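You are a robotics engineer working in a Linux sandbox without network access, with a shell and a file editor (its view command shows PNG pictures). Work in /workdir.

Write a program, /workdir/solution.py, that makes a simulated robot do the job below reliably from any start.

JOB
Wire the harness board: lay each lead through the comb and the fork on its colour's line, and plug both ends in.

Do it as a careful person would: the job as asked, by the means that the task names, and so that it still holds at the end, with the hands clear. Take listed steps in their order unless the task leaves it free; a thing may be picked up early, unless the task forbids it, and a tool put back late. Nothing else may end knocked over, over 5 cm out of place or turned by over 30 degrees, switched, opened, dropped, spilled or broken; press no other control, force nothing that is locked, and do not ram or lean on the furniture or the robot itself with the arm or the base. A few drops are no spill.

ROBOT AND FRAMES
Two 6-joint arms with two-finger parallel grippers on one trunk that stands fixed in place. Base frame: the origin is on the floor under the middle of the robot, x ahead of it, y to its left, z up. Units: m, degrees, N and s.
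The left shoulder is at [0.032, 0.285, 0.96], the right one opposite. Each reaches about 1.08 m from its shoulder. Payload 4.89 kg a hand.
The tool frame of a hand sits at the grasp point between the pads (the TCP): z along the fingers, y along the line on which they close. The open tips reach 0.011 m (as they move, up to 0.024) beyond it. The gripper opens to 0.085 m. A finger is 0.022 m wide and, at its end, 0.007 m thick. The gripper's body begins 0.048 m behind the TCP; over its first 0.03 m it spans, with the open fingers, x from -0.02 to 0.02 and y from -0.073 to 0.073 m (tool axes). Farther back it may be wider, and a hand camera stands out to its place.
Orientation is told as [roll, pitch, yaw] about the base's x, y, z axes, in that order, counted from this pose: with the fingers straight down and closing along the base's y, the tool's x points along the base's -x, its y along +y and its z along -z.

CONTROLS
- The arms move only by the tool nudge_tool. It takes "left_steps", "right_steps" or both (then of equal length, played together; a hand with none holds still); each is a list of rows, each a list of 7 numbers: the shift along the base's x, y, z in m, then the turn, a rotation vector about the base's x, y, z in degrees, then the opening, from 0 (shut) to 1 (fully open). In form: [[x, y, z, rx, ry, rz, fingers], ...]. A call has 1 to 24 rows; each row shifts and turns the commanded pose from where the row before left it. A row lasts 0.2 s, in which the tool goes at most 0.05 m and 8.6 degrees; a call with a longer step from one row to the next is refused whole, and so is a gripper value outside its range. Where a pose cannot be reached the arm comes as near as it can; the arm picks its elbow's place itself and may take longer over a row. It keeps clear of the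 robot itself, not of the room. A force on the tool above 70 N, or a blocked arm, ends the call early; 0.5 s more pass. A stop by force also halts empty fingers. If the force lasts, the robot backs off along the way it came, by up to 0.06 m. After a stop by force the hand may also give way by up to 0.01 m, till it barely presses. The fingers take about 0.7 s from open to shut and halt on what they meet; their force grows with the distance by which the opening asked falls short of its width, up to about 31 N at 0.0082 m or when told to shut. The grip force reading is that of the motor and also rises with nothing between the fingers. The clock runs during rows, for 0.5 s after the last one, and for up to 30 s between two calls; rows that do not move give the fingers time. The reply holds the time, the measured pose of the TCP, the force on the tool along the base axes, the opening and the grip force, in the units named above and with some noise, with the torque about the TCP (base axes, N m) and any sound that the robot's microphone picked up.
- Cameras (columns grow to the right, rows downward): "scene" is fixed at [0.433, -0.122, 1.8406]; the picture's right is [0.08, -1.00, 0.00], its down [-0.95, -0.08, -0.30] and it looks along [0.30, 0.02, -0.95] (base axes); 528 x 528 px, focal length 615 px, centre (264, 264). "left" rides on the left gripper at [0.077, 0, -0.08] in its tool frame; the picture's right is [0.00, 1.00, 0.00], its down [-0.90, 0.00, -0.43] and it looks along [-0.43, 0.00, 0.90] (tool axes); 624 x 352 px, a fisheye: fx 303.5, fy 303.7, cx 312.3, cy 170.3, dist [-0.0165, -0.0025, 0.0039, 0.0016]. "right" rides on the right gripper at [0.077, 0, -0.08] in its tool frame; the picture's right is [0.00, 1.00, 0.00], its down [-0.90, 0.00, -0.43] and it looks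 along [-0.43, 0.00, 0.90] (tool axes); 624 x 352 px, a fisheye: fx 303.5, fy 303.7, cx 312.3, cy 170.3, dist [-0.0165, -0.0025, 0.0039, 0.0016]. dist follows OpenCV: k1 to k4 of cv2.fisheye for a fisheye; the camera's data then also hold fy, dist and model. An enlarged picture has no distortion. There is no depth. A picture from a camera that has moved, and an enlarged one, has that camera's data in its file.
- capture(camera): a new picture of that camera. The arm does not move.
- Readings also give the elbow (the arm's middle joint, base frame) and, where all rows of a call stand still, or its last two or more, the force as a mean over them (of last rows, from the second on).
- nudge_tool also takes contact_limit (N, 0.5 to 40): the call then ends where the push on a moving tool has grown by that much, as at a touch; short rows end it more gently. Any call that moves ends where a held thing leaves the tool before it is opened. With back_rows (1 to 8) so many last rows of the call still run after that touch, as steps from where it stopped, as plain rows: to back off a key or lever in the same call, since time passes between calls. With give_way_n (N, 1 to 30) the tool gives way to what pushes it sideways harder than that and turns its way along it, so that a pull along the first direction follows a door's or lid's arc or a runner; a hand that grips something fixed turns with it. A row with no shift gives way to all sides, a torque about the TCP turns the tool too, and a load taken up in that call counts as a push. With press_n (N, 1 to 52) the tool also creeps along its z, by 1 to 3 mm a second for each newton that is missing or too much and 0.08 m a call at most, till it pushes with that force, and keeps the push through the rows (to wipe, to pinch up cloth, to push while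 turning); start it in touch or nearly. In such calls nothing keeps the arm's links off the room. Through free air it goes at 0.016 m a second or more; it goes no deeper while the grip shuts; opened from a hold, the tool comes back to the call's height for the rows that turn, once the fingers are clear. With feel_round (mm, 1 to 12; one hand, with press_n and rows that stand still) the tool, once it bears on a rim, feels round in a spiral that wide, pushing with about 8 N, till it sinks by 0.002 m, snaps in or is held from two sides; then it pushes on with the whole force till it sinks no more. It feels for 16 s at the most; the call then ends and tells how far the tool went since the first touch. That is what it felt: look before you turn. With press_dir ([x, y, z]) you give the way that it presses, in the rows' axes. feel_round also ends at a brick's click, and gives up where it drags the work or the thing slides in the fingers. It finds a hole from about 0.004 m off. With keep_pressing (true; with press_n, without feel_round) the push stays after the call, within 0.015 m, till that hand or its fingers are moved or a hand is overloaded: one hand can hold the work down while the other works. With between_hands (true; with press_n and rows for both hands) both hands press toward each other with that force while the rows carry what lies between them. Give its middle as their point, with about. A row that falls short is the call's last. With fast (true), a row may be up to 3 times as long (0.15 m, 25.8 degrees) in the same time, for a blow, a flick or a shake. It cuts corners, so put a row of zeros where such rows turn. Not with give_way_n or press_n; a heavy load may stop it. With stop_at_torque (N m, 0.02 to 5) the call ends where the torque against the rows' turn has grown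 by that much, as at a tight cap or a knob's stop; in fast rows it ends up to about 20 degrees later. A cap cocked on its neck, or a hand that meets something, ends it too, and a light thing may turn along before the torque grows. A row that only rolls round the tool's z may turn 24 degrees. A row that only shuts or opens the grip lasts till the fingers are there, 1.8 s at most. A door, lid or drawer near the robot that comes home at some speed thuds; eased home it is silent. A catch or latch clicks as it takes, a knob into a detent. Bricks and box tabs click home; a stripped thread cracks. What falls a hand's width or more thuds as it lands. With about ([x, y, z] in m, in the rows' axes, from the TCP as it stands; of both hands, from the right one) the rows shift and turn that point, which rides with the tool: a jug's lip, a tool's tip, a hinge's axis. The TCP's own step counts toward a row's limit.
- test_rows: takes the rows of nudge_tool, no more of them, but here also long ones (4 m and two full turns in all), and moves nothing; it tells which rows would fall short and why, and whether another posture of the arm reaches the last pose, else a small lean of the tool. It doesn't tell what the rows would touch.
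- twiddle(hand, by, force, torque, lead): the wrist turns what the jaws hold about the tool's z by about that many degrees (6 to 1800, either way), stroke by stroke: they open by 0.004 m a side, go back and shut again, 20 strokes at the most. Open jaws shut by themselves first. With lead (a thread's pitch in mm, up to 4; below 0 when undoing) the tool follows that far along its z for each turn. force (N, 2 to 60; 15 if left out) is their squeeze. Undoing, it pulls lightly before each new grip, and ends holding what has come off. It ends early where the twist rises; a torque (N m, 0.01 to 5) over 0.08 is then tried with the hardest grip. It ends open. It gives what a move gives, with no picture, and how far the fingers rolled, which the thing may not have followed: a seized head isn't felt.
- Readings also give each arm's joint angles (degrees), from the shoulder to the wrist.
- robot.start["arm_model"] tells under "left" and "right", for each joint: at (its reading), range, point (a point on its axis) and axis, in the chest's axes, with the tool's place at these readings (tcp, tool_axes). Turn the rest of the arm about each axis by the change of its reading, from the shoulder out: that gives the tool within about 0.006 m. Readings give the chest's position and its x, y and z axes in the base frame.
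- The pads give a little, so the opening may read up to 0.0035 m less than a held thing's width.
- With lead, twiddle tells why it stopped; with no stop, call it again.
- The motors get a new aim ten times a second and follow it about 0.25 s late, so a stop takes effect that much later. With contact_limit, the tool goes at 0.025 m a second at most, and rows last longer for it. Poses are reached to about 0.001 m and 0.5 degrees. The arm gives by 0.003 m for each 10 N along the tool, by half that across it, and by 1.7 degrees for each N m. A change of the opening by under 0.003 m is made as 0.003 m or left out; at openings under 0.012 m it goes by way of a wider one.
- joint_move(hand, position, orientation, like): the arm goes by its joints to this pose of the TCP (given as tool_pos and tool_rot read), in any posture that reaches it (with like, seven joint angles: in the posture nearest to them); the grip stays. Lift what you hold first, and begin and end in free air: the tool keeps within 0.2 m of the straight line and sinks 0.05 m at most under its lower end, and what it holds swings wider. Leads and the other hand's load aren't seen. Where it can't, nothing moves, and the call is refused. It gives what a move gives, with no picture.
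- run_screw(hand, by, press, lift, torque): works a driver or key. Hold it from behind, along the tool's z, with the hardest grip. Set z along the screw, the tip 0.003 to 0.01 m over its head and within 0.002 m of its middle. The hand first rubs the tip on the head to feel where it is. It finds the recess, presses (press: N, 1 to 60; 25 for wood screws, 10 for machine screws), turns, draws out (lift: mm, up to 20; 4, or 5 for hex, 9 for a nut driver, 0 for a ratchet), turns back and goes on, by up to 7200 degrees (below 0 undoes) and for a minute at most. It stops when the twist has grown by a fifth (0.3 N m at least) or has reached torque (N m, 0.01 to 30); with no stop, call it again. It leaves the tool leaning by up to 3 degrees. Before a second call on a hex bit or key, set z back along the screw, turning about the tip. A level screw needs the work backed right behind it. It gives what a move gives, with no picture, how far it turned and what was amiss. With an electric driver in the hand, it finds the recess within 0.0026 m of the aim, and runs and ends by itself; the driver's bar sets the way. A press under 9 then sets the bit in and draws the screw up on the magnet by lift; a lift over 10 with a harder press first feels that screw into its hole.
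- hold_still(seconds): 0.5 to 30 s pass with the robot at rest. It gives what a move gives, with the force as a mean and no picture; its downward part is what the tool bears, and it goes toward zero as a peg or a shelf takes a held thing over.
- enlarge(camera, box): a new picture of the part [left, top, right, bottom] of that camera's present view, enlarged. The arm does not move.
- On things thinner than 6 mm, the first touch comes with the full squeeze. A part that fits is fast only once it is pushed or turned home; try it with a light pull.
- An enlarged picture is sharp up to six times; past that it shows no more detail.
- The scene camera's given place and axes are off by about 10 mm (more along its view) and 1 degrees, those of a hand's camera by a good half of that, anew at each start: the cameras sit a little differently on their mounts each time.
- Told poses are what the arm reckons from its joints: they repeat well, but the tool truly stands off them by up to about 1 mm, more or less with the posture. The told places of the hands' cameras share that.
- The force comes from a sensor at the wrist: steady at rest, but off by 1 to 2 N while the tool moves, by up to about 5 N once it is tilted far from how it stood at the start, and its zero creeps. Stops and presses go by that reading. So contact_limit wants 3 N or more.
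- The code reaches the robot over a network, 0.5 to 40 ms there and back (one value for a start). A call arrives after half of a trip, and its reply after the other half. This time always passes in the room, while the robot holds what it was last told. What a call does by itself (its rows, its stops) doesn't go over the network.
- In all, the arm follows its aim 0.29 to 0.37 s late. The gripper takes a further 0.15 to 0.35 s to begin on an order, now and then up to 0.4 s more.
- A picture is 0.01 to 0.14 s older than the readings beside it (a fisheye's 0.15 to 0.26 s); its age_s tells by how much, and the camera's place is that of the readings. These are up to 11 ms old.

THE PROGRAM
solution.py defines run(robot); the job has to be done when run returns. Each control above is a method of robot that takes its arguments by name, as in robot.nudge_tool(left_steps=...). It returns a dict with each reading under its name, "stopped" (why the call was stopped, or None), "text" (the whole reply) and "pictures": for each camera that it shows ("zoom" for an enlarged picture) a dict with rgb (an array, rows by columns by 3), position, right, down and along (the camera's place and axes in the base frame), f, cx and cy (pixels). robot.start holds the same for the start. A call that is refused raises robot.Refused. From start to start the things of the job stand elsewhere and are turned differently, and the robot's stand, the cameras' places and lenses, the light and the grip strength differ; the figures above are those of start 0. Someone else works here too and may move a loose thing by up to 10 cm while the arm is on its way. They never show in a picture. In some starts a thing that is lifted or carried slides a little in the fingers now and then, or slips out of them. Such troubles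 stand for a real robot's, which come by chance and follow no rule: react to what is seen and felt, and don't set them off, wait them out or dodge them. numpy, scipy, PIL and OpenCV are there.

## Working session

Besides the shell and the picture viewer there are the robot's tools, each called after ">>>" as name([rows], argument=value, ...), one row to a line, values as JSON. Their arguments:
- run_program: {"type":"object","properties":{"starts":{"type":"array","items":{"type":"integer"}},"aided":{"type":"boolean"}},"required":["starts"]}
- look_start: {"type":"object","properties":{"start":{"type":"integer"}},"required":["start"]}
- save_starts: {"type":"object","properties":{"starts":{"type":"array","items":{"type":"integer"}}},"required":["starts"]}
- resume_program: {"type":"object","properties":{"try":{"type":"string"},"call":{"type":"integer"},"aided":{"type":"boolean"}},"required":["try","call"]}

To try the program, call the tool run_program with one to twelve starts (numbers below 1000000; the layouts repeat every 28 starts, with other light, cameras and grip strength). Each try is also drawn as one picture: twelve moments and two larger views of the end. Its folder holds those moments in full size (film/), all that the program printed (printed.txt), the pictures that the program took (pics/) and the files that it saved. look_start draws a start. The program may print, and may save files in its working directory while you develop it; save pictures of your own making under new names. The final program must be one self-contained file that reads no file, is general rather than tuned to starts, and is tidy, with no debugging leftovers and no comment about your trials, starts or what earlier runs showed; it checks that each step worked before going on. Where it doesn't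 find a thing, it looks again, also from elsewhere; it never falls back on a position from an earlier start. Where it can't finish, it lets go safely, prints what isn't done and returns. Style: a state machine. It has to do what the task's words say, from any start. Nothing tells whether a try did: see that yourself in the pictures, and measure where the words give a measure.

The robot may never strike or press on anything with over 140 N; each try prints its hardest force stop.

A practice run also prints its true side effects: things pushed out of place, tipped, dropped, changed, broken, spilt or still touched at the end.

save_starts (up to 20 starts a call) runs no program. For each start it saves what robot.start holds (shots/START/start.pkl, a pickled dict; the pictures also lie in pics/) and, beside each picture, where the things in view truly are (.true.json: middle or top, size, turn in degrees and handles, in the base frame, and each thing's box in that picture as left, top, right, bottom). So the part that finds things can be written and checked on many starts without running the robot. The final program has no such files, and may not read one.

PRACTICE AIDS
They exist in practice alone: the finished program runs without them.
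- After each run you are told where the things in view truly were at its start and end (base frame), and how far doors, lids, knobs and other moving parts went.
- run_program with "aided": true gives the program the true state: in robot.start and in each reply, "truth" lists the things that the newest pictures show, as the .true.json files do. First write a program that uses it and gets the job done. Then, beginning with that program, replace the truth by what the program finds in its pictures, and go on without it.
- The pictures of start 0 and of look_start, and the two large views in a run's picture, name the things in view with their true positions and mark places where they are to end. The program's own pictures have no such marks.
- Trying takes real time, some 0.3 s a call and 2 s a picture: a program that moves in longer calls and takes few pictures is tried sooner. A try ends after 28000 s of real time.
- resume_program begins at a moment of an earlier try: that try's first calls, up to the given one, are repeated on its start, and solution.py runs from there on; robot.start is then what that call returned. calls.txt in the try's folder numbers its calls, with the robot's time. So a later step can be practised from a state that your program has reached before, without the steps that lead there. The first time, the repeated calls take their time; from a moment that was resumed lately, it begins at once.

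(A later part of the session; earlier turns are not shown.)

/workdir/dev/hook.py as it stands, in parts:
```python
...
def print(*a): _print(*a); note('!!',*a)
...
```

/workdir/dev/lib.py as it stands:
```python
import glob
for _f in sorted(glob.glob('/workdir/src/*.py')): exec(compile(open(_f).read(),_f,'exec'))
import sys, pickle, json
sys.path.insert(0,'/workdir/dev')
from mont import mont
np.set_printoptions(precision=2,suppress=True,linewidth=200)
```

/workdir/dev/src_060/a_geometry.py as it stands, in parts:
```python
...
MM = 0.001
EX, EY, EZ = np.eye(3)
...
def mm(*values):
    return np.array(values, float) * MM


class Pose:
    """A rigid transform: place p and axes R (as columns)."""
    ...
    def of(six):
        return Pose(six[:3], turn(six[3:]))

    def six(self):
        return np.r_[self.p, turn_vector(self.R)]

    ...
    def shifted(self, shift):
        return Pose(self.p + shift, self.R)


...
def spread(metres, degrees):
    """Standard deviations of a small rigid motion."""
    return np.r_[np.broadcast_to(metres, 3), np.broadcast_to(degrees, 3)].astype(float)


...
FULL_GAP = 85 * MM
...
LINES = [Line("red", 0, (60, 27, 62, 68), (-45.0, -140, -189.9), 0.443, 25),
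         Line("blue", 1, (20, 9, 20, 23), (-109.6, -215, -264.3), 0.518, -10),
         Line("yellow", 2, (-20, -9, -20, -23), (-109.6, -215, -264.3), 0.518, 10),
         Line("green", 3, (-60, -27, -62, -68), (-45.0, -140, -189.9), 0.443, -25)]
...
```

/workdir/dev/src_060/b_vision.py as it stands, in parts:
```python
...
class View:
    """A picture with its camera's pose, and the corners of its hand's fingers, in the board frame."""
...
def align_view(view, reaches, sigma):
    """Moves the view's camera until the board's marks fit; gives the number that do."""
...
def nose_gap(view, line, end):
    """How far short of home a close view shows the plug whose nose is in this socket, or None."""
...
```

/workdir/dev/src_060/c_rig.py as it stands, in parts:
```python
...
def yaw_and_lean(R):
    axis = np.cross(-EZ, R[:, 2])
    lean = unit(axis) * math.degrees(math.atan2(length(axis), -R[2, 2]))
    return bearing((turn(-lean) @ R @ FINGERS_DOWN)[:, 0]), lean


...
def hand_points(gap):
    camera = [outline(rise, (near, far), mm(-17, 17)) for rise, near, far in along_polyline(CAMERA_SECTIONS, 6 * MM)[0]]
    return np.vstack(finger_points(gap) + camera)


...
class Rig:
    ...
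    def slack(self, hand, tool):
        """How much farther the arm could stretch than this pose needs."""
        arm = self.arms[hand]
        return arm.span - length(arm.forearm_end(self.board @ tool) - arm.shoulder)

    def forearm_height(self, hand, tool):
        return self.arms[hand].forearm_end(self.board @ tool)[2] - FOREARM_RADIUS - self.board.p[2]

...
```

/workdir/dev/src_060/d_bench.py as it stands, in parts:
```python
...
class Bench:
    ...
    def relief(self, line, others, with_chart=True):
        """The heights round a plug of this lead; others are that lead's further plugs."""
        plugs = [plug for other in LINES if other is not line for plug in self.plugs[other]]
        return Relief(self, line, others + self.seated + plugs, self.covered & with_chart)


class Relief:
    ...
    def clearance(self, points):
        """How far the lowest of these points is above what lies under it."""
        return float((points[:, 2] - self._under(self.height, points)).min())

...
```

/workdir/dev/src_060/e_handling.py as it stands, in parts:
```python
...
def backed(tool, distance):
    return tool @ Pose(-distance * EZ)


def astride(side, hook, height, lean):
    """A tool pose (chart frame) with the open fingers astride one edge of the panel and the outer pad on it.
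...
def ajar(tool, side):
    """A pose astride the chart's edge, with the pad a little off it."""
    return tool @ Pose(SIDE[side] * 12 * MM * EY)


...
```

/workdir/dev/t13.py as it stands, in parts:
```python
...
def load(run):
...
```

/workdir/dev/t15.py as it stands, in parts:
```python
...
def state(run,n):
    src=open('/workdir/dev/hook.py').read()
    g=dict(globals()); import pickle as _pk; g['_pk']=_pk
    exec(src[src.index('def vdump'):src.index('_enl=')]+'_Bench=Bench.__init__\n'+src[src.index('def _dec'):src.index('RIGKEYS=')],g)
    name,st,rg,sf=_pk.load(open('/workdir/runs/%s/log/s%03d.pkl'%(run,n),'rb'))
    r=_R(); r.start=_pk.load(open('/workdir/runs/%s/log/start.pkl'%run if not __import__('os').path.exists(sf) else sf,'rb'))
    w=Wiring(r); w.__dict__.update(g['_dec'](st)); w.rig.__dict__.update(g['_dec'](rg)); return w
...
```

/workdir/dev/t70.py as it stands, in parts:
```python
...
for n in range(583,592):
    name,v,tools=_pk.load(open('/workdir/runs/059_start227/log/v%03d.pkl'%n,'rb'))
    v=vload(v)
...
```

View /workdir/view/a.png

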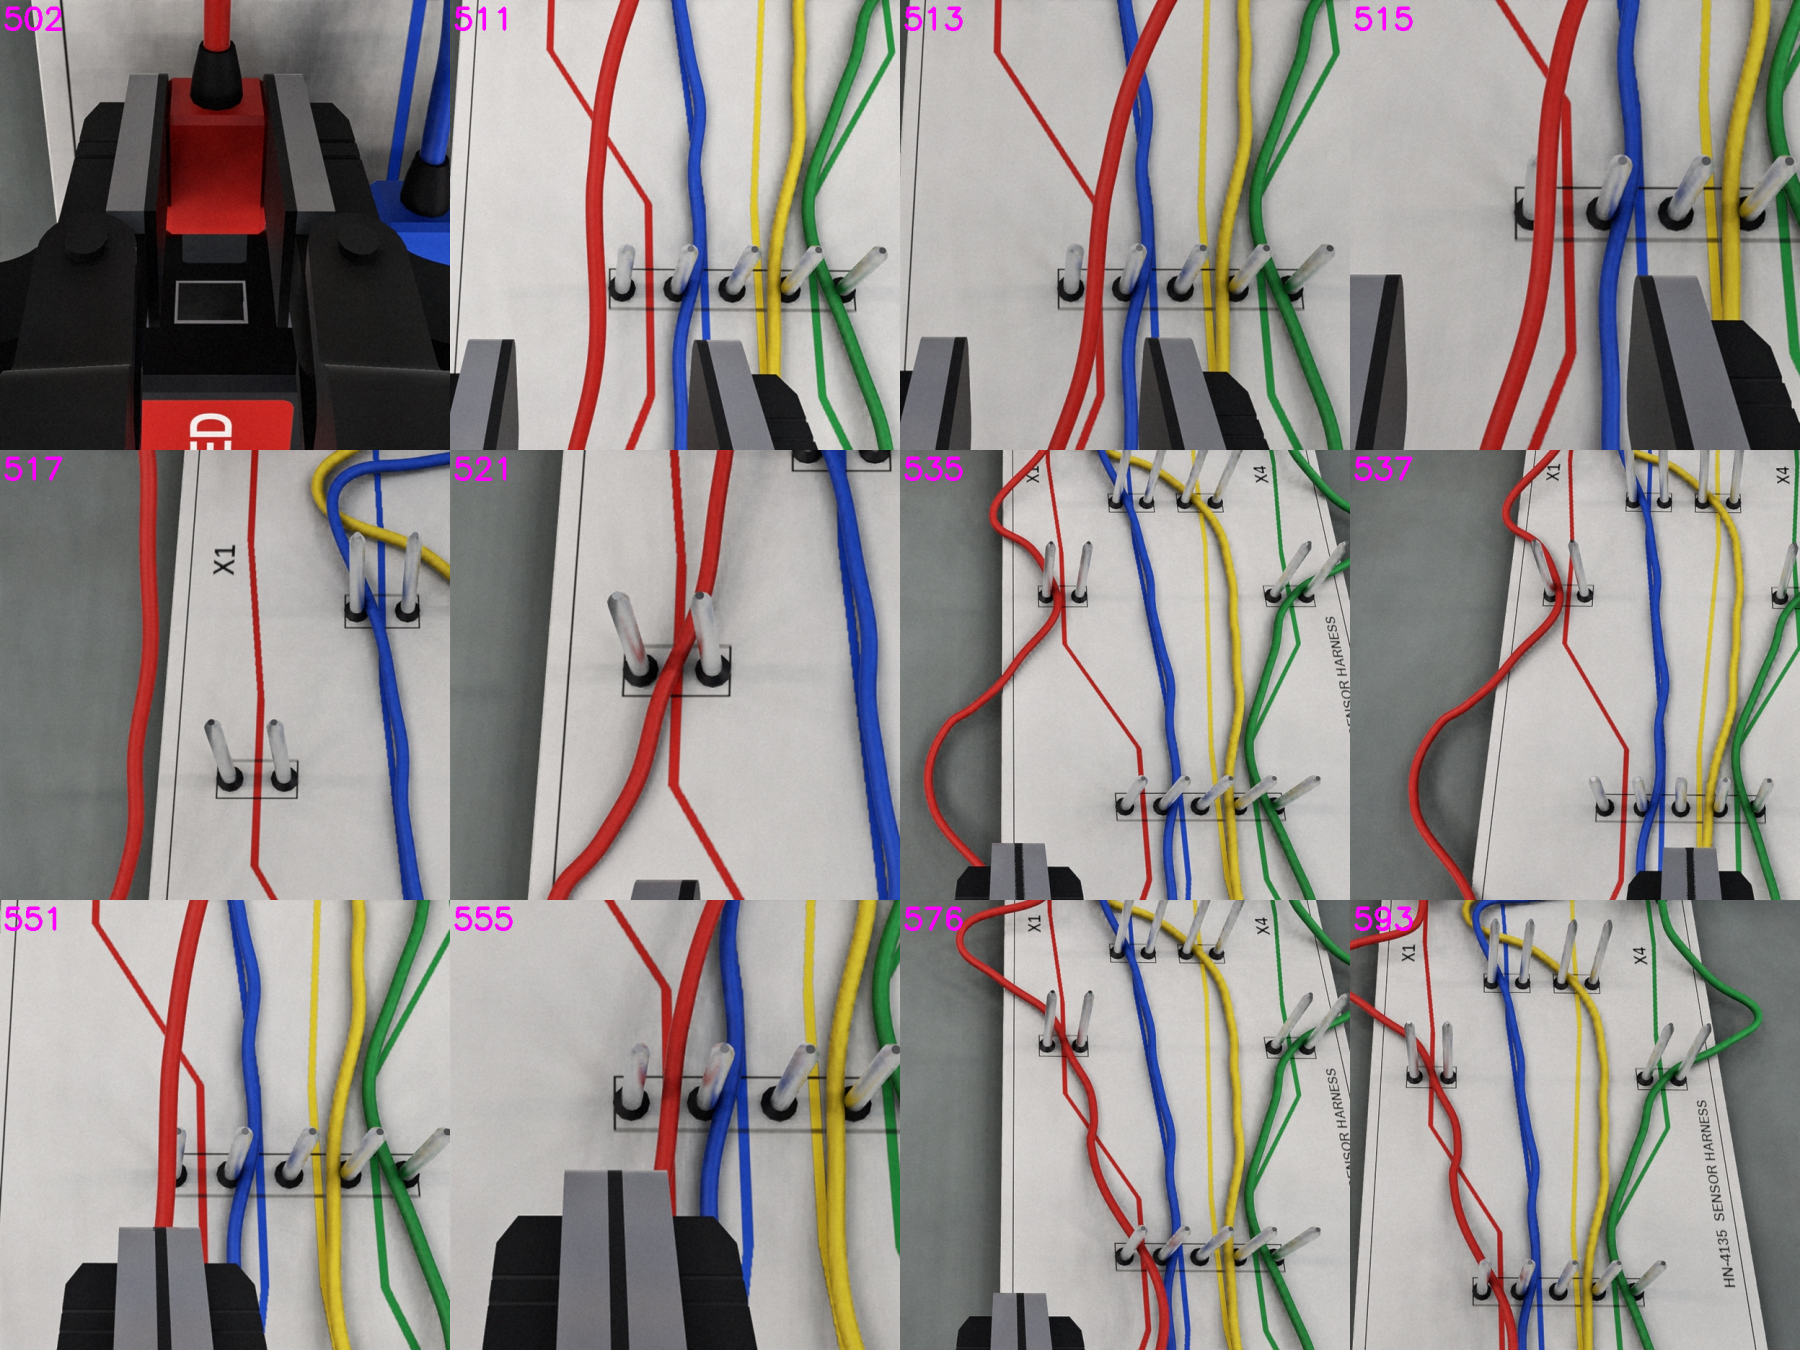

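```bash
cd /workdir; cat dev/t15.py | head -30; bash dev/c.sh 060_start31 220 | tail -22; grep -n "def align_view" -A40 src/b_vision.py
```

```text
import sys; sys.path.insert(0,'/workdir/dev')
from lib import *
class _R:
    class Refused(Exception): pass
def state(run,n):
    src=open('/workdir/dev/hook.py').read()
    g=dict(globals()); import pickle as _pk; g['_pk']=_pk
    exec(src[src.index('def vdump'):src.index('_enl=')]+'_Bench=Bench.__init__\n'+src[src.index('def _dec'):src.index('RIGKEYS=')],g)
    name,st,rg,sf=_pk.load(open('/workdir/runs/%s/log/s%03d.pkl'%(run,n),'rb'))
    r=_R(); r.start=_pk.load(open('/workdir/runs/%s/log/start.pkl'%run if not __import__('os').path.exists(sf) else sf,'rb'))
    w=Wiring(r); w.__dict__.update(g['_dec'](st)); w.rig.__dict__.update(g['_dec'](rg)); return w
def show(relief,pts=None,name='/workdir/view/a.png',box=None,scale=1):
    h=np.clip((relief.height+0.012)/0.06,0,1); img=cv2.applyColorMap((h*255).astype(np.uint8),cv2.COLORMAP_VIRIDIS)
    img=(0.6*img+0.4*relief.plan.rgb[...,::-1]).astype(np.uint8)
    img=cv2.resize(img,None,fx=scale,fy=scale,interpolation=cv2.INTER_NEAREST)
    if pts is not None:
        bad=pts[:,2]-relief._under(relief.height,pts)<0.3*MM
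        for (u,v),b,z in zip(relief.plan.cells(pts),bad,pts[:,2]):
            if z<0.04: cv2.circle(img,(int((u+.5)*scale),int((v+.5)*scale)),1,(0,0,255) if b else (255,255,255),-1)
    if box is not None:
        c=(relief.plan.cells(np.array([box]))[0]*scale).astype(int); img=img[max(0,c[1]-300):c[1]+300,max(0,c[0]-400):c[0]+400]
    cv2.imwrite(name,img)
n0 find_board | n2 calibrate | n14 survey | {red: ([[254 287 81] [152 -181 -87]] 0.0) blue: ([[180 264 81] [189 -292 -108]] 1.0) yellow: ([[125 251 93] [145 -314 -87]] 0.0) green: ([[-104 174 90] [-115 -317 -90]] 0.0)} c
n24 look green| n27 relocate green| n34 look green| n79 survey green| {red: ([[254 287 81] [152 -181 -84]] 0.0) blue: ([[180 264 81] [189 -292 -108]] 1.0) yellow: ([[125 251 90] [145 -314 -87]] 0.0)} chart [228. 10. 1.1]
n89 look yellow| n92 relocate yellow| n99 look yellow| n102 survey yellow| {red: ([[254 287 81] [151 -181 -87]] 0.6) blue: ([[180 264 81] [188 -292 -108]] 1.6) yellow: ([[84 226 93] [146 -331 -87]] 0.0)} chart [228. 10. 
n112 look yellow| n154 survey yellow| {red: ([[254 287 81] [151 -181 -87]] 0.0) blue: ([[180 264 81] [188 -292 -108]] 1.0)} chart [228. 10. 1.1] [red]
n164 look blue| n166 fetch blue| n184 survey blue| {red: ([[254 287 81] [135 -161 -78]] 0.6) blue: ([[-125 106 90] [-28 -438 -84]] 0.0)} chart [228. 10. 1.1] [red]
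n194 look blue| n238 survey blue| {red: ([[254 287 81] [135 -161 -78]] 0.0)} chart [228. 10. 1.1] [red]
n248 look red| n250 unsnag red| n257 survey red| {red: ([[127 289 99] [133 -182 -78]] 0.0)} chart [185. 15.5 16.2] [red]
n267 look red| n269 unsnag red| n269 slide_chart red| n275 survey red| {red: ([[116 149 96] [132 -319 -72]] 0.0)} chart [ 205.5 -114.5 29.1] [red]
n285 look red| n287 unsnag red| n287 draw_out red| !! red: the cord has not come out of the chart's foot| n325 recover red| n328 survey red| {red: ([[186 304 66] [150 -164 -69]] 0.0)} chart [ 199. -114.5 25. ] [red]
n338 look red| n340 unsnag red| n340 draw_out red| n366 survey red| {red: ([[123 448 93] [129 -32 -87]] 0.0)} chart [ 200.5 -112.5 21.8] []
n376 slide_chart | n382 survey | {red: ([[123 447 93] [129 -32 -87]] 0.0)} chart [249.5 -52. 7.3] []
n392 look red| n395 relocate red| n402 look red| n404 survey red| {red: ([[123 398 90] [82 -75 -93]] 0.0)} chart [249.5 -52. 7.3] []
n414 look red| n461 survey red| {} chart [249.5 -52. 7.3] []
n471 inspect | !! All four leads are wired.| !! The wiring chart is not back in its place.| 
152:def align_view(view, reaches, sigma):
153-    """Moves the view's camera until the board's marks fit; gives the number that do."""
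154-    start, x, good = view.camera, np.zeros(6), 0
155-    for reach in reaches:
156-        found = match_marks(view, reach)
157-        if len(found) < 12:
158-            view.camera = start
159-            return 0
160-        points, pixels, normals = found[:, :3], found[:, 3:5], found[:, 5:]
161-
162-        def residuals(six):
163-            return ((view.pixels(points, start @ Pose.of(six)) - pixels) * normals).sum(axis=1)
164-
165-        x = robust_fit(residuals, x, sigma, max(0.4, 0.2 * reach * view.scale(points).mean()))
166-        view.camera = start @ Pose.of(x)
167-        good = int((np.abs(residuals(x)) < 0.7).sum())
168-    return good
169-
170-
171-def block_blobs(view, distance):
172-    """For each colour, the pixels that may be the middle of its label or holder."""
173-    scale = view.picture["f"] / distance
174-    return [[middle for middle, area in view.blobs(line.channel, 7 * MM * scale)
175-             if (15 * MM * scale) ** 2 < area < (65 * MM * scale) ** 2] for line in LINES]
176-
177-
178-def pair_blocks(view, blobs, within):
179-    """Pairs the labels and holders with the nearest blobs of their colour."""
180-    pairs = []
181-    for line, middles in zip(LINES, blobs):
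182-        for point in (line.label, line.holder):
183-            misses = [length(middle - view.pixels(point)) / view.scale(point) for middle in middles]
184-            if misses and min(misses) < within:
185-                pairs.append((point, middles[int(np.argmin(misses))]))
186-    return pairs
187-
188-
189-def align_to_blocks(view, pairs, sigma):
190-    start = view.camera
191-    points, pixels = map(np.array, zip(*pairs))
192-    x = np.zeros(6)
```

```bash
cd /workdir; for s in 227 283 31 311 339 313; do echo "== $s"; grep -E "bench|slide_chart|draw_out" runs/060_start$s/out.txt | sed -E 's/.*chart (\[[^]]*\]).*/\1/; s/== n([0-9]+) t[0-9]+ /n\1 /' | uniq | tr '\n' ' '; echo; done; grep -n "CHART_" src/[a-e]*.py | head -30; grep -n "def chart_holds" -B2 -A32 src/e_handling.py; grep -n "^def astride\|^def ajar\|^def way_astride\|^def swung" -A12 src/e_handling.py
```

```text
== 227
[228.   11.    0.5] [228.   10.5   0.5] [185.5  16.5  15.7] n258 slide_chart red [ 213.5 -121.    29.3] n276 draw_out red [ 187.5 -107.    25.6] n323 draw_out red [ 176.5 -105.5   18.9] n359 slide_chart  [229.  -42.    3.9] n375 slide_chart  [223.   13.   -0.3] 
== 283
[228.   12.    0.3] [227.5  12.    0.4] [227.5  11.5   0.4] [187.   18.   15.8] n269 slide_chart red [ 209.  -111.    28.5] n287 draw_out red [ 206.5 -105.    27.6] n314 draw_out red [ 184.  -109.5   19.3] [ 184.5 -108.    18.9] n375 slide_chart  [232.  -47.    4.9] [232.5 -47.5   4.8] n404 slide_chart  [223.5  14.   -0.1] [222.   13.5   0. ] [223.   14.5  -0.3] [222.   13.5   0. ] [223.   14.5  -0.3] 
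== 31
[228.   10.    1.1] [185.   15.5  16.2] n269 slide_chart red [ 205.5 -114.5   29.1] n287 draw_out red [ 199.  -114.5   25. ] n340 draw_out red [ 200.5 -112.5   21.8] n376 slide_chart  [249.5 -52.    7.3] 
== 311
[228.   12.5   0.3] [228.5  11.5   0.4] [186.5  18.5  15.2] n281 slide_chart red [ 210.  -118.    29.2] n299 draw_out red [ 193.5 -108.5   26.9] [ 194. -109.   27.] n362 draw_out red [192. -84.  27.] n402 draw_out red [184.5 -87.5  23. ] n439 slide_chart  [235.  -29.5   8.3] n455 slide_chart  [228.  -13.5   6.6] 
== 339
[228.    9.5   1.1] [229.    9.5   1.1] [186.   15.   15.9] n270 slide_chart red [ 214.5 -125.    29.5] n288 draw_out red [191.  -94.5  25.1] n336 draw_out red [183.5 -96.   20.4] n374 slide_chart  [240.  -36.    5.2] n390 slide_chart  [230.   10.5   0.5] 
== 313
[265.   15.5 -13.1] [223.5  -2.  -20.4] n209 slide_chart blue [227.5 102.5 -33. ] n227 draw_out blue [228.   98.5 -30.9] n262 slide_chart  [269.   32.  -12.8] 
src/a_geometry.py:136:CHART_HALF, CHART_LEAN, CHART_MIDDLE = 210 * MM, 26.0, mm(70, 0, 0)
src/d_bench.py:100:        touching = (depth > -10 * MM) & (np.abs(place) < CHART_HALF + 10 * MM)
src/d_bench.py:101:        hidden = unseen & (depth > -6 * MM) & (np.abs(place) < CHART_HALF)
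src/e_handling.py:83:    edge = np.array([height * math.tan(math.radians(CHART_LEAN)), SIDE[side] * CHART_HALF, height])
src/e_handling.py:101:    pivot = chart(-0.41 * SIDE[side] * CHART_HALF * EY)
src/e_handling.py:104:        if turned(SIDE[side] * CHART_HALF * EY)[0] < BOARD_HALF[0] + 19 * MM:
151-                    yield tool
152-
153:    def chart_holds(self, charts, side, hooks, spare_reach=2 * MM):
154-        """The tool poses astride the chart's edge at each of its places, or None."""
155-        for hook, lean, height in itertools.product(hooks, (35, 45, 50), mm(50, 65, 80)):
156-            tools = [chart @ astride(side, hook, height, lean) for chart in charts]
157-            if all(self.allows(ajar(tool, side).shifted(-8 * MM * EZ), FULL_GAP, spare_reach) for tool in tools):
158-                return tools
159-        return None
160-
161-    def suits(self, spot):
162-        """Whether a plug could be let go of here and grasped again."""
163-        gaps = GRASP_GAP + (mm(8, 24) if spot.p[2] > 0 else mm(8))
164-        return self.relief.bare(spot) and all(self.allows(grasps(spot)[0], gap, 15 * MM) for gap in gaps)
165-
166-    def spots(self, plug, partner, cord_length, tethered, change):
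167-        """Places where the plug would lie ready to be grasped, at least a change away, the handiest first.
168-
169-        The partner is the lead's other plug; unless it is tethered, the cord may drag it.
170-        """
171-        usual = 90 * SIDE[self.hand]
172-        present = bearing(plug.R[:, 1])
173-        x, y = np.meshgrid(np.arange(NEAREST_X, 0.26, 6 * MM), np.arange(-0.46, 0.46, 12 * MM))
174-        points = np.column_stack([x.ravel(), y.ravel(), np.zeros(x.size)])
175-        points[:, 2] = ground_z(points) + BODY_HALF[2]
176-        ranked = []
177-        for heading in (present, usual, 0):
178-            boots = points + flat_plug(np.zeros(3), heading)(BOOT_END)
179-            slack = cord_length - np.linalg.norm(boots - partner(BOOT_END), axis=1)
180-            away = np.linalg.norm(points - plug.p, axis=1) + 0.4 * MM * abs(heading - present)
181-            cost = (away + 1.5 * np.maximum(0, 12 * MM - slack) + 25 * MM * (points[:, 2] > 0)
182-                    + 0.3 * MM * abs(heading - usual))
183-            fair = slack > 50 * MM if tethered else (points[:, 1] - partner.p[1]) * SIDE[self.hand] > HANDS_APART + 0.02
184-            fair &= away >= change
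185-            ranked += [(price, point, heading) for price, point in zip(cost[fair], points[fair])]
78:def astride(side, hook, height, lean):
79-    """A tool pose (chart frame) with the open fingers astride one edge of the panel and the outer pad on it.
80-
81-    The hand is turned inward by the hook angle, which brings that pad behind the panel.
82-    """
83-    edge = np.array([height * math.tan(math.radians(CHART_LEAN)), SIDE[side] * CHART_HALF, height])
84-    R = turn(-SIDE[side] * hook * EZ) @ attitude(0, -lean * EY)
85-    return Pose(edge - R @ (0.0, SIDE[side] * FULL_GAP / 2, WIDE_FINGERTIP - (12 + hook / 3) * MM), R)
86-
87-
88:def ajar(tool, side):
89-    """A pose astride the chart's edge, with the pad a little off it."""
90-    return tool @ Pose(SIDE[side] * 12 * MM * EY)
91-
92-
93:def way_astride(tool, side):
94-    """The poses by which the fingers come astride the chart's edge, round the front of its overhanging panel."""
95-    ready = backed(ajar(tool, side), 70 * MM)
96-    return [backed(ready, 50 * MM).shifted(40 * MM * EZ), ready, ajar(tool, side)]
97-
98-
99:def swung(chart, side):
100-    """Where the chart comes to stand when its corner on this side is drawn up to the board."""
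101-    pivot = chart(-0.41 * SIDE[side] * CHART_HALF * EY)
102-    for angle in range(30):
103-        turned = Pose(pivot, turn(SIDE[side] * angle * EZ)) @ chart.shifted(-pivot)
104-        if turned(SIDE[side] * CHART_HALF * EY)[0] < BOARD_HALF[0] + 19 * MM:
105-            break
106-    return turned
107-
108-
109-class Room:
110-    """What one hand can do with one plug among the things on the bench."""
111-
```

```bash
cd /workdir; ls runs/060_start31 runs/060_start31/log | head -40 | tr '\n' ' '; sed -n 109,152p src/e_handling.py; sed -n 1,77p src/e_handling.py
```

```text
runs/060_start31: calls.txt film film.png log out.txt pics printed.txt solution.py  runs/060_start31/log: s000.pkl s002.pkl s014.pkl s024.pkl s027.pkl s034.pkl s037.pkl s041.pkl s045.pkl s052.pkl s057.pkl s063.pkl s067.pkl s079.pkl s089.pkl s092.pkl s099.pkl s102.pkl s112.pkl s115.pkl s119.pkl s123.pkl s130.pkl s135.pkl s139.pkl s142.pkl s154.pkl s164.pkl s166.pkl class Room:
    """What one hand can do with one plug among the things on the bench."""

    def __init__(self, rig, hand, relief):
        self.rig, self.hand, self.relief = rig, hand, relief

    def allows(self, tool, gap, spare_reach=5 * MM, spare_height=0.3 * MM):
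        yaw, lean = yaw_and_lean(tool.R)
        return (abs(yaw) <= MAX_YAW and length(lean) <= MAX_LEAN
                and min(self.rig.slack(self.hand, pose) for pose in (tool, backed(tool, 0.05))) > spare_reach
                and self.rig.forearm_height(self.hand, tool) > PIN_HEIGHT
                and self.relief.clearance(tool(hand_points(gap))) > spare_height)

    def lookout(self, plug, swing):
        """A pose over the plug from which the camera sees it, from its cord's side unless swung round."""
        yaw = np.clip(bearing(plug.R[:, 1]), -MAX_YAW, MAX_YAW)
        yaw += swing if abs(yaw + swing) <= MAX_YAW else -2 * swing
        for height in HOVER + mm(0, 30, 60, 100, 150):
            tool = self.rig.within_reach(self.hand, Pose(plug.p + height * EZ, attitude(yaw)), plug.p)
            if self.relief.clearance(tool(hand_points(GRASP_GAP))) > 12 * MM:
                return tool
        raise Trouble("there is no room to look at a plug")

    def grasp(self, plug):
        return next((tool for tool in grasps(plug) if self.allows(tool, GRASP_GAP)), None)

    def holds(self, plug):
        """The ways to pick the plug up that have room, else those that only graze something."""
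        ways = pinches(plug)
        for spare in mm(0.3, -2):
            free = [(tool, width) for tool, width in ways if self.allows(tool, width + 6 * MM, spare_height=spare)]
            if free:
                break
        return free

    def cord_holds(self, cord):
        """Tool poses that take a cord where it lies, from near its first point on."""
        for index in range(16, len(cord) - 16, 4):
            heading = bearing(cord[index + 6] - cord[index - 6])
            for yaw in sorted((heading, heading - math.copysign(180, heading)), key=abs):
                tool = Pose(level(cord[index]) + (ground_z(cord[index]) + FINGERTIP) * EZ, attitude(yaw))
                if all(self.allows(tool, gap) for gap in (CORD_GAP, CORD_GAP / 2, 0.0)):
                    yield tool



# --------------------------------------------------------------------------
# Ways to take a plug, a cord or the chart, and to put them down
# --------------------------------------------------------------------------

GRIP_AXES = np.array([[0.0, -1.0, 0.0], [-1.0, 0.0, 0.0], [0.0, 0.0, -1.0]])
GRASP_GAP = 25 * MM
CORD_GAP, COLLAR_GAP = 18 * MM, 15 * MM
OPEN_FINGERTIP, WIDE_FINGERTIP = 22.8 * MM, 11 * MM
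MAX_LEAN = 56.0
APPROACH = 16 * MM
HOVER = 85 * MM
HANDS_APART = 0.26
NEAREST_X = -140 * MM
DRAW_STROKE = 10 * MM
OPEN_HAND = np.clip(hand_points(FULL_GAP), (-1, -75 * MM, -1), (1, 75 * MM, WIDE_FINGERTIP))
MAX_CROWDING = 60


def grasps(plug):
    """Tool poses that take a plug by its flanks so that it can be plugged in, if it lies on a wide face."""
    if abs(plug.R[2, 0]) > math.sin(math.radians(16)):
        return []
    flat = flat_plug(plug.p, bearing(plug.R[:, 1]))
    pitch = math.degrees(math.asin(plug.R[2, 1]))
    return [flat @ Pose(R=turn(tilt * EX)) @ Pose(mm(-ahead, aside, depth), GRIP_AXES).inv()
            for tilt in ([0.0] if abs(pitch) < 6 else [pitch, pitch / 2])
            for depth in (17.8, 21.0) for ahead in (4, 6.5, 2) for aside in (0, 1.5, -1.5)]


def pinches(plug):
    """(tool pose, width held) of the ways to pick a plug up however it lies.

    Lengthwise, the fingertips rest on the nose and the boot and nip the body's ends;
    that needs no room beside the plug and lets the hand lean far.
    """
    across = min((0, 2), key=lambda axis: abs(plug.R[2, axis]))
    ends = np.vstack([NOSE_CORNERS, BOOT_CORNERS]) @ plug.R.T
    ways = []
    for lean, aside, axis, sign in itertools.product(range(-49, 50, 7), mm(0, 4, -4, 7, -7), (1, across), (1, -1)):
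        y = sign * plug.R[:, axis]
        z = turn(lean * y) @ unit(y * y[2] - EZ)
        R = np.column_stack([np.cross(y, z), y, z])
        short = (ends @ -z).max() if axis == 1 else 0.0
        cost = abs(lean) + abs(aside) / MM + abs(yaw_and_lean(R)[0]) / 30
        ways.append((cost, Pose(plug.p - (short + OPEN_FINGERTIP) * z + aside * R[:, 0], R), 2 * BODY_HALF[axis]))
    return [way[1:] for way in sorted(ways, key=lambda way: way[0])]


def collars(plug):
    """Tool poses that take a plug by its boot; a pull on the cord then bears on the fingers' sides, not on their grip."""
    flat = flat_plug(plug.p, bearing(plug.R[:, 1]))
    for lean, roll in itertools.product((0, 10, 20, 30), (0, 8, -8, 16, -16)):
        corner = -(BODY_HALF[1] + 2 * MM + 2 * BODY_HALF[2] * math.tan(math.radians(lean))) * EY
        tips = Pose(R=turn(roll * EY)) @ Pose(corner - (BODY_HALF[2] - MM) * EZ, turn(-lean * EX))
        tool = flat @ tips @ Pose((0.0, -FINGER_SECTIONS[0, 1], FINGERTIP), GRIP_AXES)
        yield backed(tool, (ground_z(plug.p) + MM - tool(hand_points(COLLAR_GAP))[:, 2].min()) / -tool.R[2, 2])


def squared(held):
    """A plug's pose in the tool frame once the pads have squared it up and centred it."""
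    axis = held.R[:, np.abs(held.R[1]).argmax()]
    return Pose(held.p * (1, 0, 1), turn(np.degrees(np.cross(axis * np.sign(axis[1]), EY))) @ held.R)


def releases(spot):
    """Poses on the ground from which a plug comes to lie flat on the spot."""
    for roll in (0, 180, 22, -22, 158, -158):
        plug = spot @ Pose(R=turn(roll * EY))
        yield plug.shifted((ground_z(spot.p) - plug(BODY_CORNERS)[:, 2].min()) * EZ)


def backed(tool, distance):
    return tool @ Pose(-distance * EZ)
```

```bash
cd /workdir; cat > dev/t80.py <<'EOF'
exec(open('/workdir/dev/t15.py').read())
w=state('060_start31',392); w.line=None; w.loose={}
chart=w.bench.chart; print(chart.six(), w.chart_home.six())
room=w.room('right',with_chart=False)
for hook in (30,20,12,0):
  for lean in (45,50,55,60,65):
    out=[]
    for height in mm(25,35,50,65):
        t=ajar(chart@astride('right',hook,height,lean),'right').shifted(-8*MM*EZ)
        yaw,l=yaw_and_lean(t.R)
        out.append('h%d sl%4.0f fa%4.0f cl%4.0f'%(height*1e3,min(w.rig.slack('right',p) for p in (t,backed(t,.05)))*1e3,w.rig.forearm_height('right',t)*1e3,room.relief.clearance(t(hand_points(FULL_GAP)))*1e3))
    print(hook,lean,' | '.join(out))
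EOF
python3 dev/t80.py; python3 - <<'EOF'
import glob,cv2
f=sorted(glob.glob('/workdir/runs/060_start31/film/*.png'))
a=cv2.imread(f[-1]); print(a.shape); cv2.imwrite('/workdir/view/a.png',a)
EOF
```

```text
[ 0.25 -0.05 -0.01  0.    0.    7.33] [ 0.23  0.01 -0.01  0.    0.    1.1 ]
30 45 h25 sl  -8 fa  44 cl -15 | h35 sl -11 fa  54 cl  -5 | h50 sl -17 fa  69 cl  10 | h65 sl -23 fa  84 cl  25
30 50 h25 sl  -4 fa  23 cl -13 | h35 sl  -8 fa  32 cl  -3 | h50 sl -13 fa  47 cl  12 | h65 sl -19 fa  62 cl  27
30 55 h25 sl  -3 fa   0 cl -16 | h35 sl  -7 fa  10 cl  -6 | h50 sl -12 fa  25 cl   9 | h65 sl -17 fa  40 cl  24
30 60 h25 sl  -6 fa -23 cl -26 | h35 sl  -9 fa -13 cl -16 | h50 sl -13 fa   2 cl  -1 | h65 sl -18 fa  17 cl  14
30 65 h25 sl -11 fa -47 cl -36 | h35 sl -14 fa -37 cl -26 | h50 sl -18 fa -22 cl -11 | h65 sl -23 fa  -7 cl   4
20 45 h25 sl  -1 fa  40 cl -12 | h35 sl  -5 fa  50 cl  -2 | h50 sl -11 fa  65 cl  13 | h65 sl -17 fa  80 cl  28
20 50 h25 sl   3 fa  19 cl -11 | h35 sl  -1 fa  29 cl  -1 | h50 sl  -6 fa  44 cl  14 | h65 sl -12 fa  59 cl  29
20 55 h25 sl   4 fa  -3 cl -15 | h35 sl   1 fa   7 cl  -5 | h50 sl  -4 fa  22 cl  10 | h65 sl  -9 fa  37 cl  25
20 60 h25 sl   3 fa -26 cl -25 | h35 sl  -0 fa -16 cl -15 | h50 sl  -5 fa  -1 cl   0 | h65 sl -10 fa  14 cl  15
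20 65 h25 sl  -2 fa -49 cl -34 | h35 sl  -4 fa -39 cl -24 | h50 sl  -8 fa -24 cl  -9 | h65 sl -13 fa  -9 cl   6
12 45 h25 sl   1 fa  39 cl -11 | h35 sl  -3 fa  49 cl  -1 | h50 sl  -8 fa  64 cl  14 | h65 sl -15 fa  79 cl  29
12 50 h25 sl   6 fa  17 cl  -9 | h35 sl   2 fa  27 cl   1 | h50 sl  -3 fa  42 cl  16 | h65 sl  -9 fa  57 cl  31
12 55 h25 sl   7 fa  -5 cl -13 | h35 sl   4 fa   5 cl  -3 | h50 sl  -1 fa  20 cl  12 | h65 sl  -6 fa  35 cl  27
12 60 h25 sl   7 fa -27 cl -23 | h35 sl   4 fa -17 cl -13 | h50 sl  -1 fa  -2 cl   2 | h65 sl  -6 fa  13 cl  17
12 65 h25 sl   3 fa -50 cl -33 | h35 sl   0 fa -40 cl -23 | h50 sl  -4 fa -25 cl  -8 | h65 sl  -8 fa -10 cl   7
0 45 h25 sl  -1 fa  39 cl  -8 | h35 sl  -4 fa  49 cl   2 | h50 sl -10 fa  64 cl  17 | h65 sl -16 fa  79 cl  32
0 50 h25 sl   4 fa  18 cl  -7 | h35 sl   1 fa  28 cl   3 | h50 sl  -4 fa  43 cl  18 | h65 sl -10 fa  58 cl  33
0 55 h25 sl   7 fa  -4 cl -11 | h35 sl   3 fa   6 cl  -1 | h50 sl  -1 fa  21 cl  14 | h65 sl  -7 fa  36 cl  29
0 60 h25 sl   6 fa -27 cl -21 | h35 sl   3 fa -17 cl -11 | h50 sl  -1 fa  -2 cl   4 | h65 sl  -6 fa  13 cl  19
0 65 h25 sl   3 fa -50 cl -31 | h35 sl   1 fa -40 cl -21 | h50 sl  -3 fa -25 cl  -6 | h65 sl  -8 fa -10 cl   9
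(400, 640, 3)
```

View /workdir/runs/060_start31/film.png

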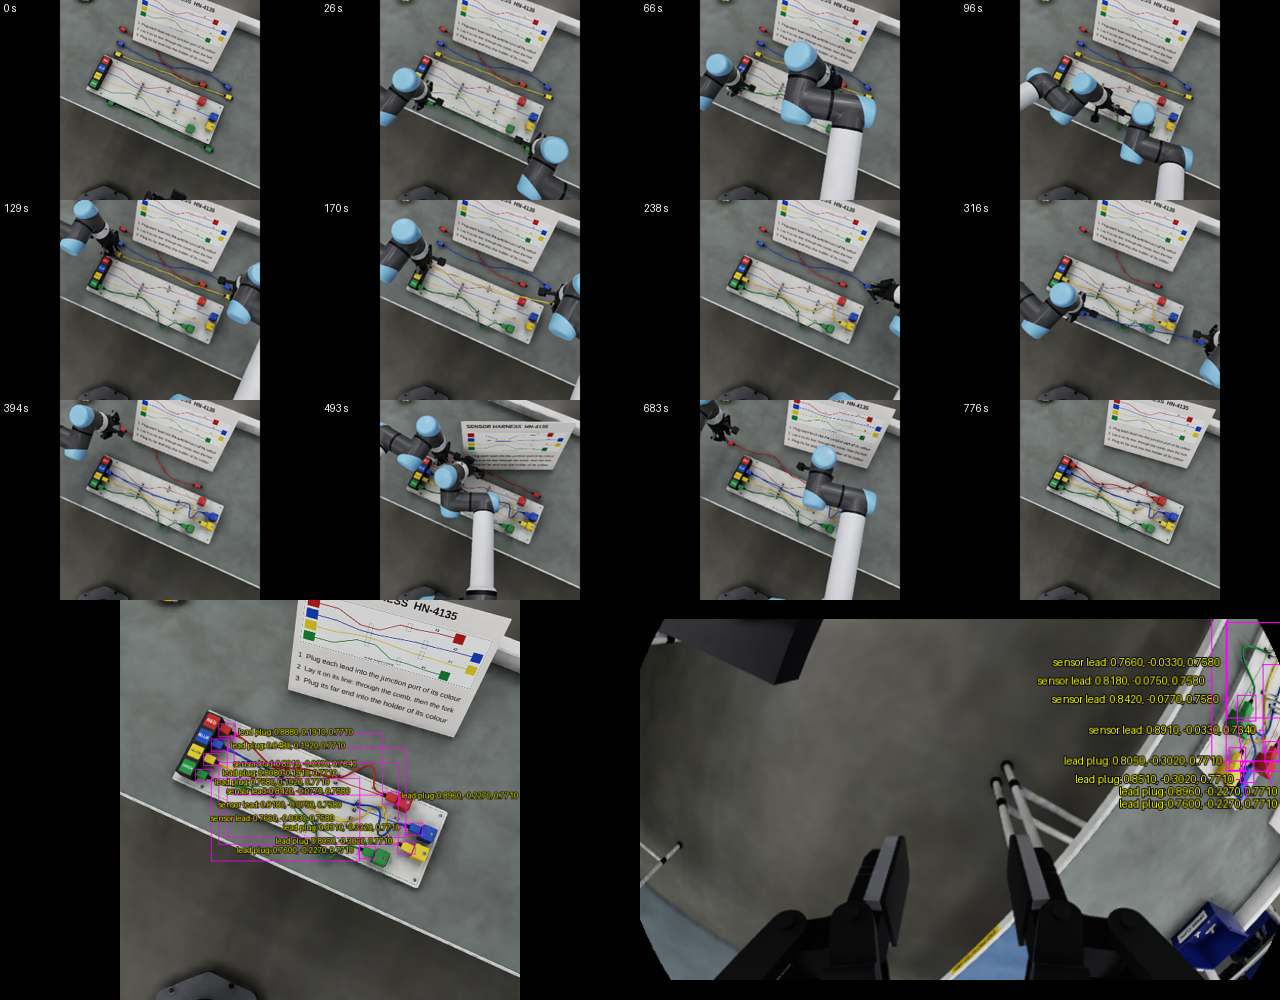

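```bash
cd /workdir; cat > dev/t81.py <<'EOF'
exec(open('/workdir/dev/t15.py').read())
import re,glob,pickle,time
for d in sorted(glob.glob('/workdir/runs/060_start*')):
    txt=open(d+'/out.txt').read(); txt=txt[txt.rindex('inspect'):]
    for n,end in sorted(set(re.findall(r'nose_gap n(\d+) \w+ (\w+)',txt))):
        name,t,_=pickle.load(open(d+'/log/v%03d.pkl'%int(n),'rb')); v=View(t[0],Pose.of(t[1]),t[2])
        a=[nose_gap(v,l,end) for l in LINES]
        good=align_view(v,mm(2.4,1.5,0.8,0.5),spread(1.5*MM,0.1))
        b=[nose_gap(v,l,end) for l in LINES]
        f=lambda g:' '.join('None' if x is None else '%4.1f'%(x*1e3) for x in g)
        print(d[-8:],end[:4],f(a),' -> ',good,f(b))
EOF
python3 dev/t81.py
```

```text
start227 junc -0.1  0.2  0.0 -0.1  ->  143 -0.0  0.3  0.1 -0.0
start227 hold  0.1  0.0 -0.0  0.1  ->  62  0.2  0.0 -0.1  0.2
start283 junc  1.9  1.3  1.3  1.2  ->  147  1.0  0.4  0.4  0.3
start283 hold  0.1  0.1  0.2  0.2  ->  63  0.5  0.5  0.6  0.7
start304 junc  0.0  0.2  0.2 -0.0  ->  141  0.3  0.4  0.4  0.2
start304 hold -0.2 -0.3 -0.3 -0.2  ->  65  0.6  0.5  0.5  0.7
start306 junc  0.4  0.6  0.7  0.6  ->  138 -0.0  0.2  0.2  0.1
start306 hold  0.2 -0.3 -0.0  0.2  ->  62  0.5  0.2  0.3  0.5
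start307 junc -0.1 -0.1  0.1 -0.3  ->  155  0.2  0.2  0.5  0.1
start307 hold -0.7 -1.0 -0.9 -0.7  ->  64  0.5  0.1  0.2  0.5
start308 junc -0.1  0.0  0.0  0.1  ->  155  0.1  0.2  0.2  0.2
start308 hold -0.5 -0.8 -0.7 -0.6  ->  62  0.4 -0.0  0.1  0.3
start309 junc  0.2  0.3  0.3  0.0  ->  138  0.0  0.1  0.1 -0.1
start309 hold -0.4 -0.7 -0.4 -0.3  ->  64  0.4  0.1  0.3  0.5
_start31 junc -0.1 -0.1 -0.1 -0.1  ->  147  0.4  0.5  0.5  0.4
_start31 hold -0.2 -0.2 -0.0 -0.0  ->  61 -0.1 -0.2 -0.1  0.1
start310 junc  0.8  0.9  1.2  1.0  ->  142  0.2  0.3  0.6  0.4
start310 hold -0.1 -0.5  0.0  0.1  ->  65  0.5  0.1  0.6  0.7
start311 junc -0.2 -0.1 -0.0 -0.2  ->  150  0.1  0.1  0.2 -0.0
start311 hold -0.5 -0.8 -0.6 -0.5  ->  61  0.3 -0.0  0.2  0.3
start313 junc  0.5  0.5  0.5  0.3  ->  139  0.1  0.1  0.1 -0.1
start313 hold -0.2 -0.7 -0.5 -0.3  ->  63  0.4 -0.0  0.2  0.5
start339 junc -0.1 -0.0  0.1 -0.1  ->  139 -0.0  0.1  0.1 -0.1
start339 hold  0.4 -0.1  0.3  0.4  ->  63  0.5 -0.0  0.3  0.5
```

```bash
cd /workdir; sed -n 100,214p src/a_geometry.py; grep -n "FINGER_SECTIONS" -A14 src/c_rig.py | head -60
```

```text
    x = np.array(start, float)
    steps = np.diag(sigma * 1e-3)
    for _ in range(5):
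        r = residuals(x)
        J = np.column_stack([(residuals(x + step) - r) / 1e-3 for step in steps])
        weight = 1.0 / (scale ** 2 + r ** 2)
        x -= sigma * np.linalg.solve(J.T @ (J * weight[:, None]) + np.eye(len(x)),
                                     J.T @ (weight * r) + x / sigma)
    return x


def box_corners(low, high):
    return np.array(list(itertools.product(*zip(low, high))))


# --------------------------------------------------------------------------
# Dimensions of the board, a lead, a finger and the wiring chart
# --------------------------------------------------------------------------

BENCH_HEIGHTS = (0.55, 0.95)
BENCH_AREA = (mm(-220, -620), mm(400, 620))
BOARD_HALF = mm(95, 309.3)
TABLE_Z = -12 * MM
JUNCTION_BOX = (mm(-79, 254, 0), mm(79, 296, 38))
PORT_Z = 20 * MM
COMB_Y = 74.7 * MM
SLOT_PITCH = 18 * MM
PIN_HEIGHT = 42 * MM
PIN_RADIUS = 2.5 * MM
BODY_HALF = mm(9, 13, 7)
BODY_CHAMFER = 1.2 * MM
BOOT_END = mm(0, -23, 0)
CORD_RADIUS = 2 * MM
FULL_GAP = 85 * MM
FINGERTIP = 24 * MM
FINGER_WIDTH = 22 * MM
CHART_HALF, CHART_LEAN, CHART_MIDDLE = 210 * MM, 26.0, mm(70, 0, 0)


class Line:
    """One colour's way over the board: port, comb slot, fork, holder.

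    Beyond the fork, its spare cord has room at an angle to one side: the bow, counted toward x.
    """

    def __init__(self, name, channel, xs, ys, cord_length, bow):
        port_x, slot_x, fork_x, holder_x = mm(*xs)
        fork_y, bend_y, holder_y = mm(*ys)
        self.name, self.channel, self.cord_length, self.bow = name, channel, cord_length, bow
        self.comb = np.array([slot_x, COMB_Y, 0.0])
        self.fork = np.array([fork_x, fork_y, 0.0])
        self.mouth = {"junction": Pose([port_x, JUNCTION_BOX[0][1], PORT_Z]),
                      "holder": Pose([holder_x, holder_y, PORT_Z], turn(180 * EZ))}
        self.label = np.array([port_x, 273.4 * MM, JUNCTION_BOX[1][2]])
        self.holder_box = (np.array([holder_x, holder_y, 0.0]) + mm(-16, -32, 0),
                           np.array([holder_x, holder_y, 0.0]) + mm(16, 0, 36))
        self.holder = np.mean(self.holder_box, axis=0)
        self.printed = np.array([(x, y, 0.0) for x, y in (
            (port_x, JUNCTION_BOX[0][1]), (port_x, 189.4 * MM), (slot_x, COMB_Y + 35 * MM),
            (slot_x, COMB_Y - 30 * MM), (fork_x, fork_y + 30 * MM), (fork_x, fork_y - 30 * MM),
            (holder_x, bend_y), (holder_x, holder_y))])

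    def seat(self, end):
        """Pose of a plug that is home at this end."""
        return self.mouth[end] @ Pose(-BODY_HALF[1] * EY)


LINES = [Line("red", 0, (60, 27, 62, 68), (-45.0, -140, -189.9), 0.443, 25),
         Line("blue", 1, (20, 9, 20, 23), (-109.6, -215, -264.3), 0.518, -10),
         Line("yellow", 2, (-20, -9, -20, -23), (-109.6, -215, -264.3), 0.518, 10),
         Line("green", 3, (-60, -27, -62, -68), (-45.0, -140, -189.9), 0.443, -25)]
WHITE, DARK = 4, 5
PINS = np.unique(np.round([slot + side * SLOT_PITCH / 2 * EX for line in LINES
                           for slot in (line.comb, line.fork) for side in (-1, 1)], 6), axis=0)
BLOCKS = [JUNCTION_BOX] + [line.holder_box for line in LINES]


def along_polyline(corners, spacing, margin=0.0):
    """Evenly spaced points on a polyline, away from its corners, and their tangents."""
    points, tangents = [], []
    for a, b in zip(corners[:-1], corners[1:]):
        span = length(b - a)
        for s in np.linspace(margin, span - margin, max(2, round(span / spacing))):
            points.append(a + unit(b - a) * s)
            tangents.append(unit(b - a))
    return np.array(points), np.array(tangents)


def rectangle(middle, u, v):
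    return np.array([middle + a * u + b * v for a, b in ((-1, -1), (1, -1), (1, 1), (-1, 1), (-1, -1))])


class Marks:
    """Sample points of one printed stripe or edge of the board."""

    def __init__(self, corners, spacing, margin, channel, width, facing=EZ):
        self.points, self.tangents = along_polyline(corners, spacing, margin)
        self.channel, self.width, self.facing = channel, width, facing


def board_marks():
    marks = [Marks(rectangle(np.zeros(3), 89 * MM * EX, 303.25 * MM * EY), 12 * MM, 8 * MM, DARK, 0.5 * MM)]
    for line in LINES:
        marks.append(Marks(line.printed, 7 * MM, 7 * MM, line.channel, 2.4 * MM))
        marks.append(Marks(rectangle(line.label, 15.15 * MM * EX, 15.15 * MM * EY),
                           5 * MM, 5 * MM, line.channel, None))
        for mouth in line.mouth.values():
            marks.append(Marks(rectangle(mouth.p, 7 * MM * EX, 5 * MM * EZ), 2 * MM, 1.5 * MM,
                               WHITE, 0.8 * MM, -mouth.R[:, 1]))
    return marks


MARKS = board_marks()
BODY_CORNERS = np.array([sign * (BODY_HALF - BODY_CHAMFER * (1 - axis))
                         for sign in box_corners([-1] * 3, [1] * 3) for axis in np.eye(3)])
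13:FINGER_SECTIONS = np.array([(0, 11, 7), (4.5, 7.5, 13.5), (10, 11, 7), (16, 7.5, 13.5), (23, 11, 7), (32, 15, 14),
14-                            (38, 15, 30), (50, 15, 39), (62, 18, 48), (78, 20, 58)]) * MM
15-CAMERA_SECTIONS = np.array([(96, 60, 78), (107, 60, 92), (135, 72, 105)]) * MM
16-FOREARM_RADIUS = 66 * MM
17-MAX_YAW = 135.0
18-ROW_SHIFT, ROW_TURN, ROWS_PER_CALL = 0.046, 8.0, 24
19-
20-
21-class Trouble(Exception):
22-    """A step did not work out."""
23-
24-
25-def attitude(yaw, lean=(0.0, 0.0, 0.0)):
26-    """Tool axes: fingers down, turned by yaw, then leaned by a level rotation vector."""
27-    return turn(lean) @ turn(yaw * EZ) @ FINGERS_DOWN
--
58:                       for rise, half, thickness in FINGER_SECTIONS]) for side in (-1, 1)]
59-
60-
61-@functools.lru_cache(maxsize=32)
62-def hand_points(gap):
63-    camera = [outline(rise, (near, far), mm(-17, 17)) for rise, near, far in along_polyline(CAMERA_SECTIONS, 6 * MM)[0]]
64-    return np.vstack(finger_points(gap) + camera)
65-
66-
67-class Arm:
68-    """Link lengths of one arm, taken from the robot's model of it."""
69-
70-    def __init__(self, model, chest):
71-        points, axes = np.array(model["point"]), np.array(model["axis"])
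72-        tool_z = np.array(model["tool_axes"])[2]
```

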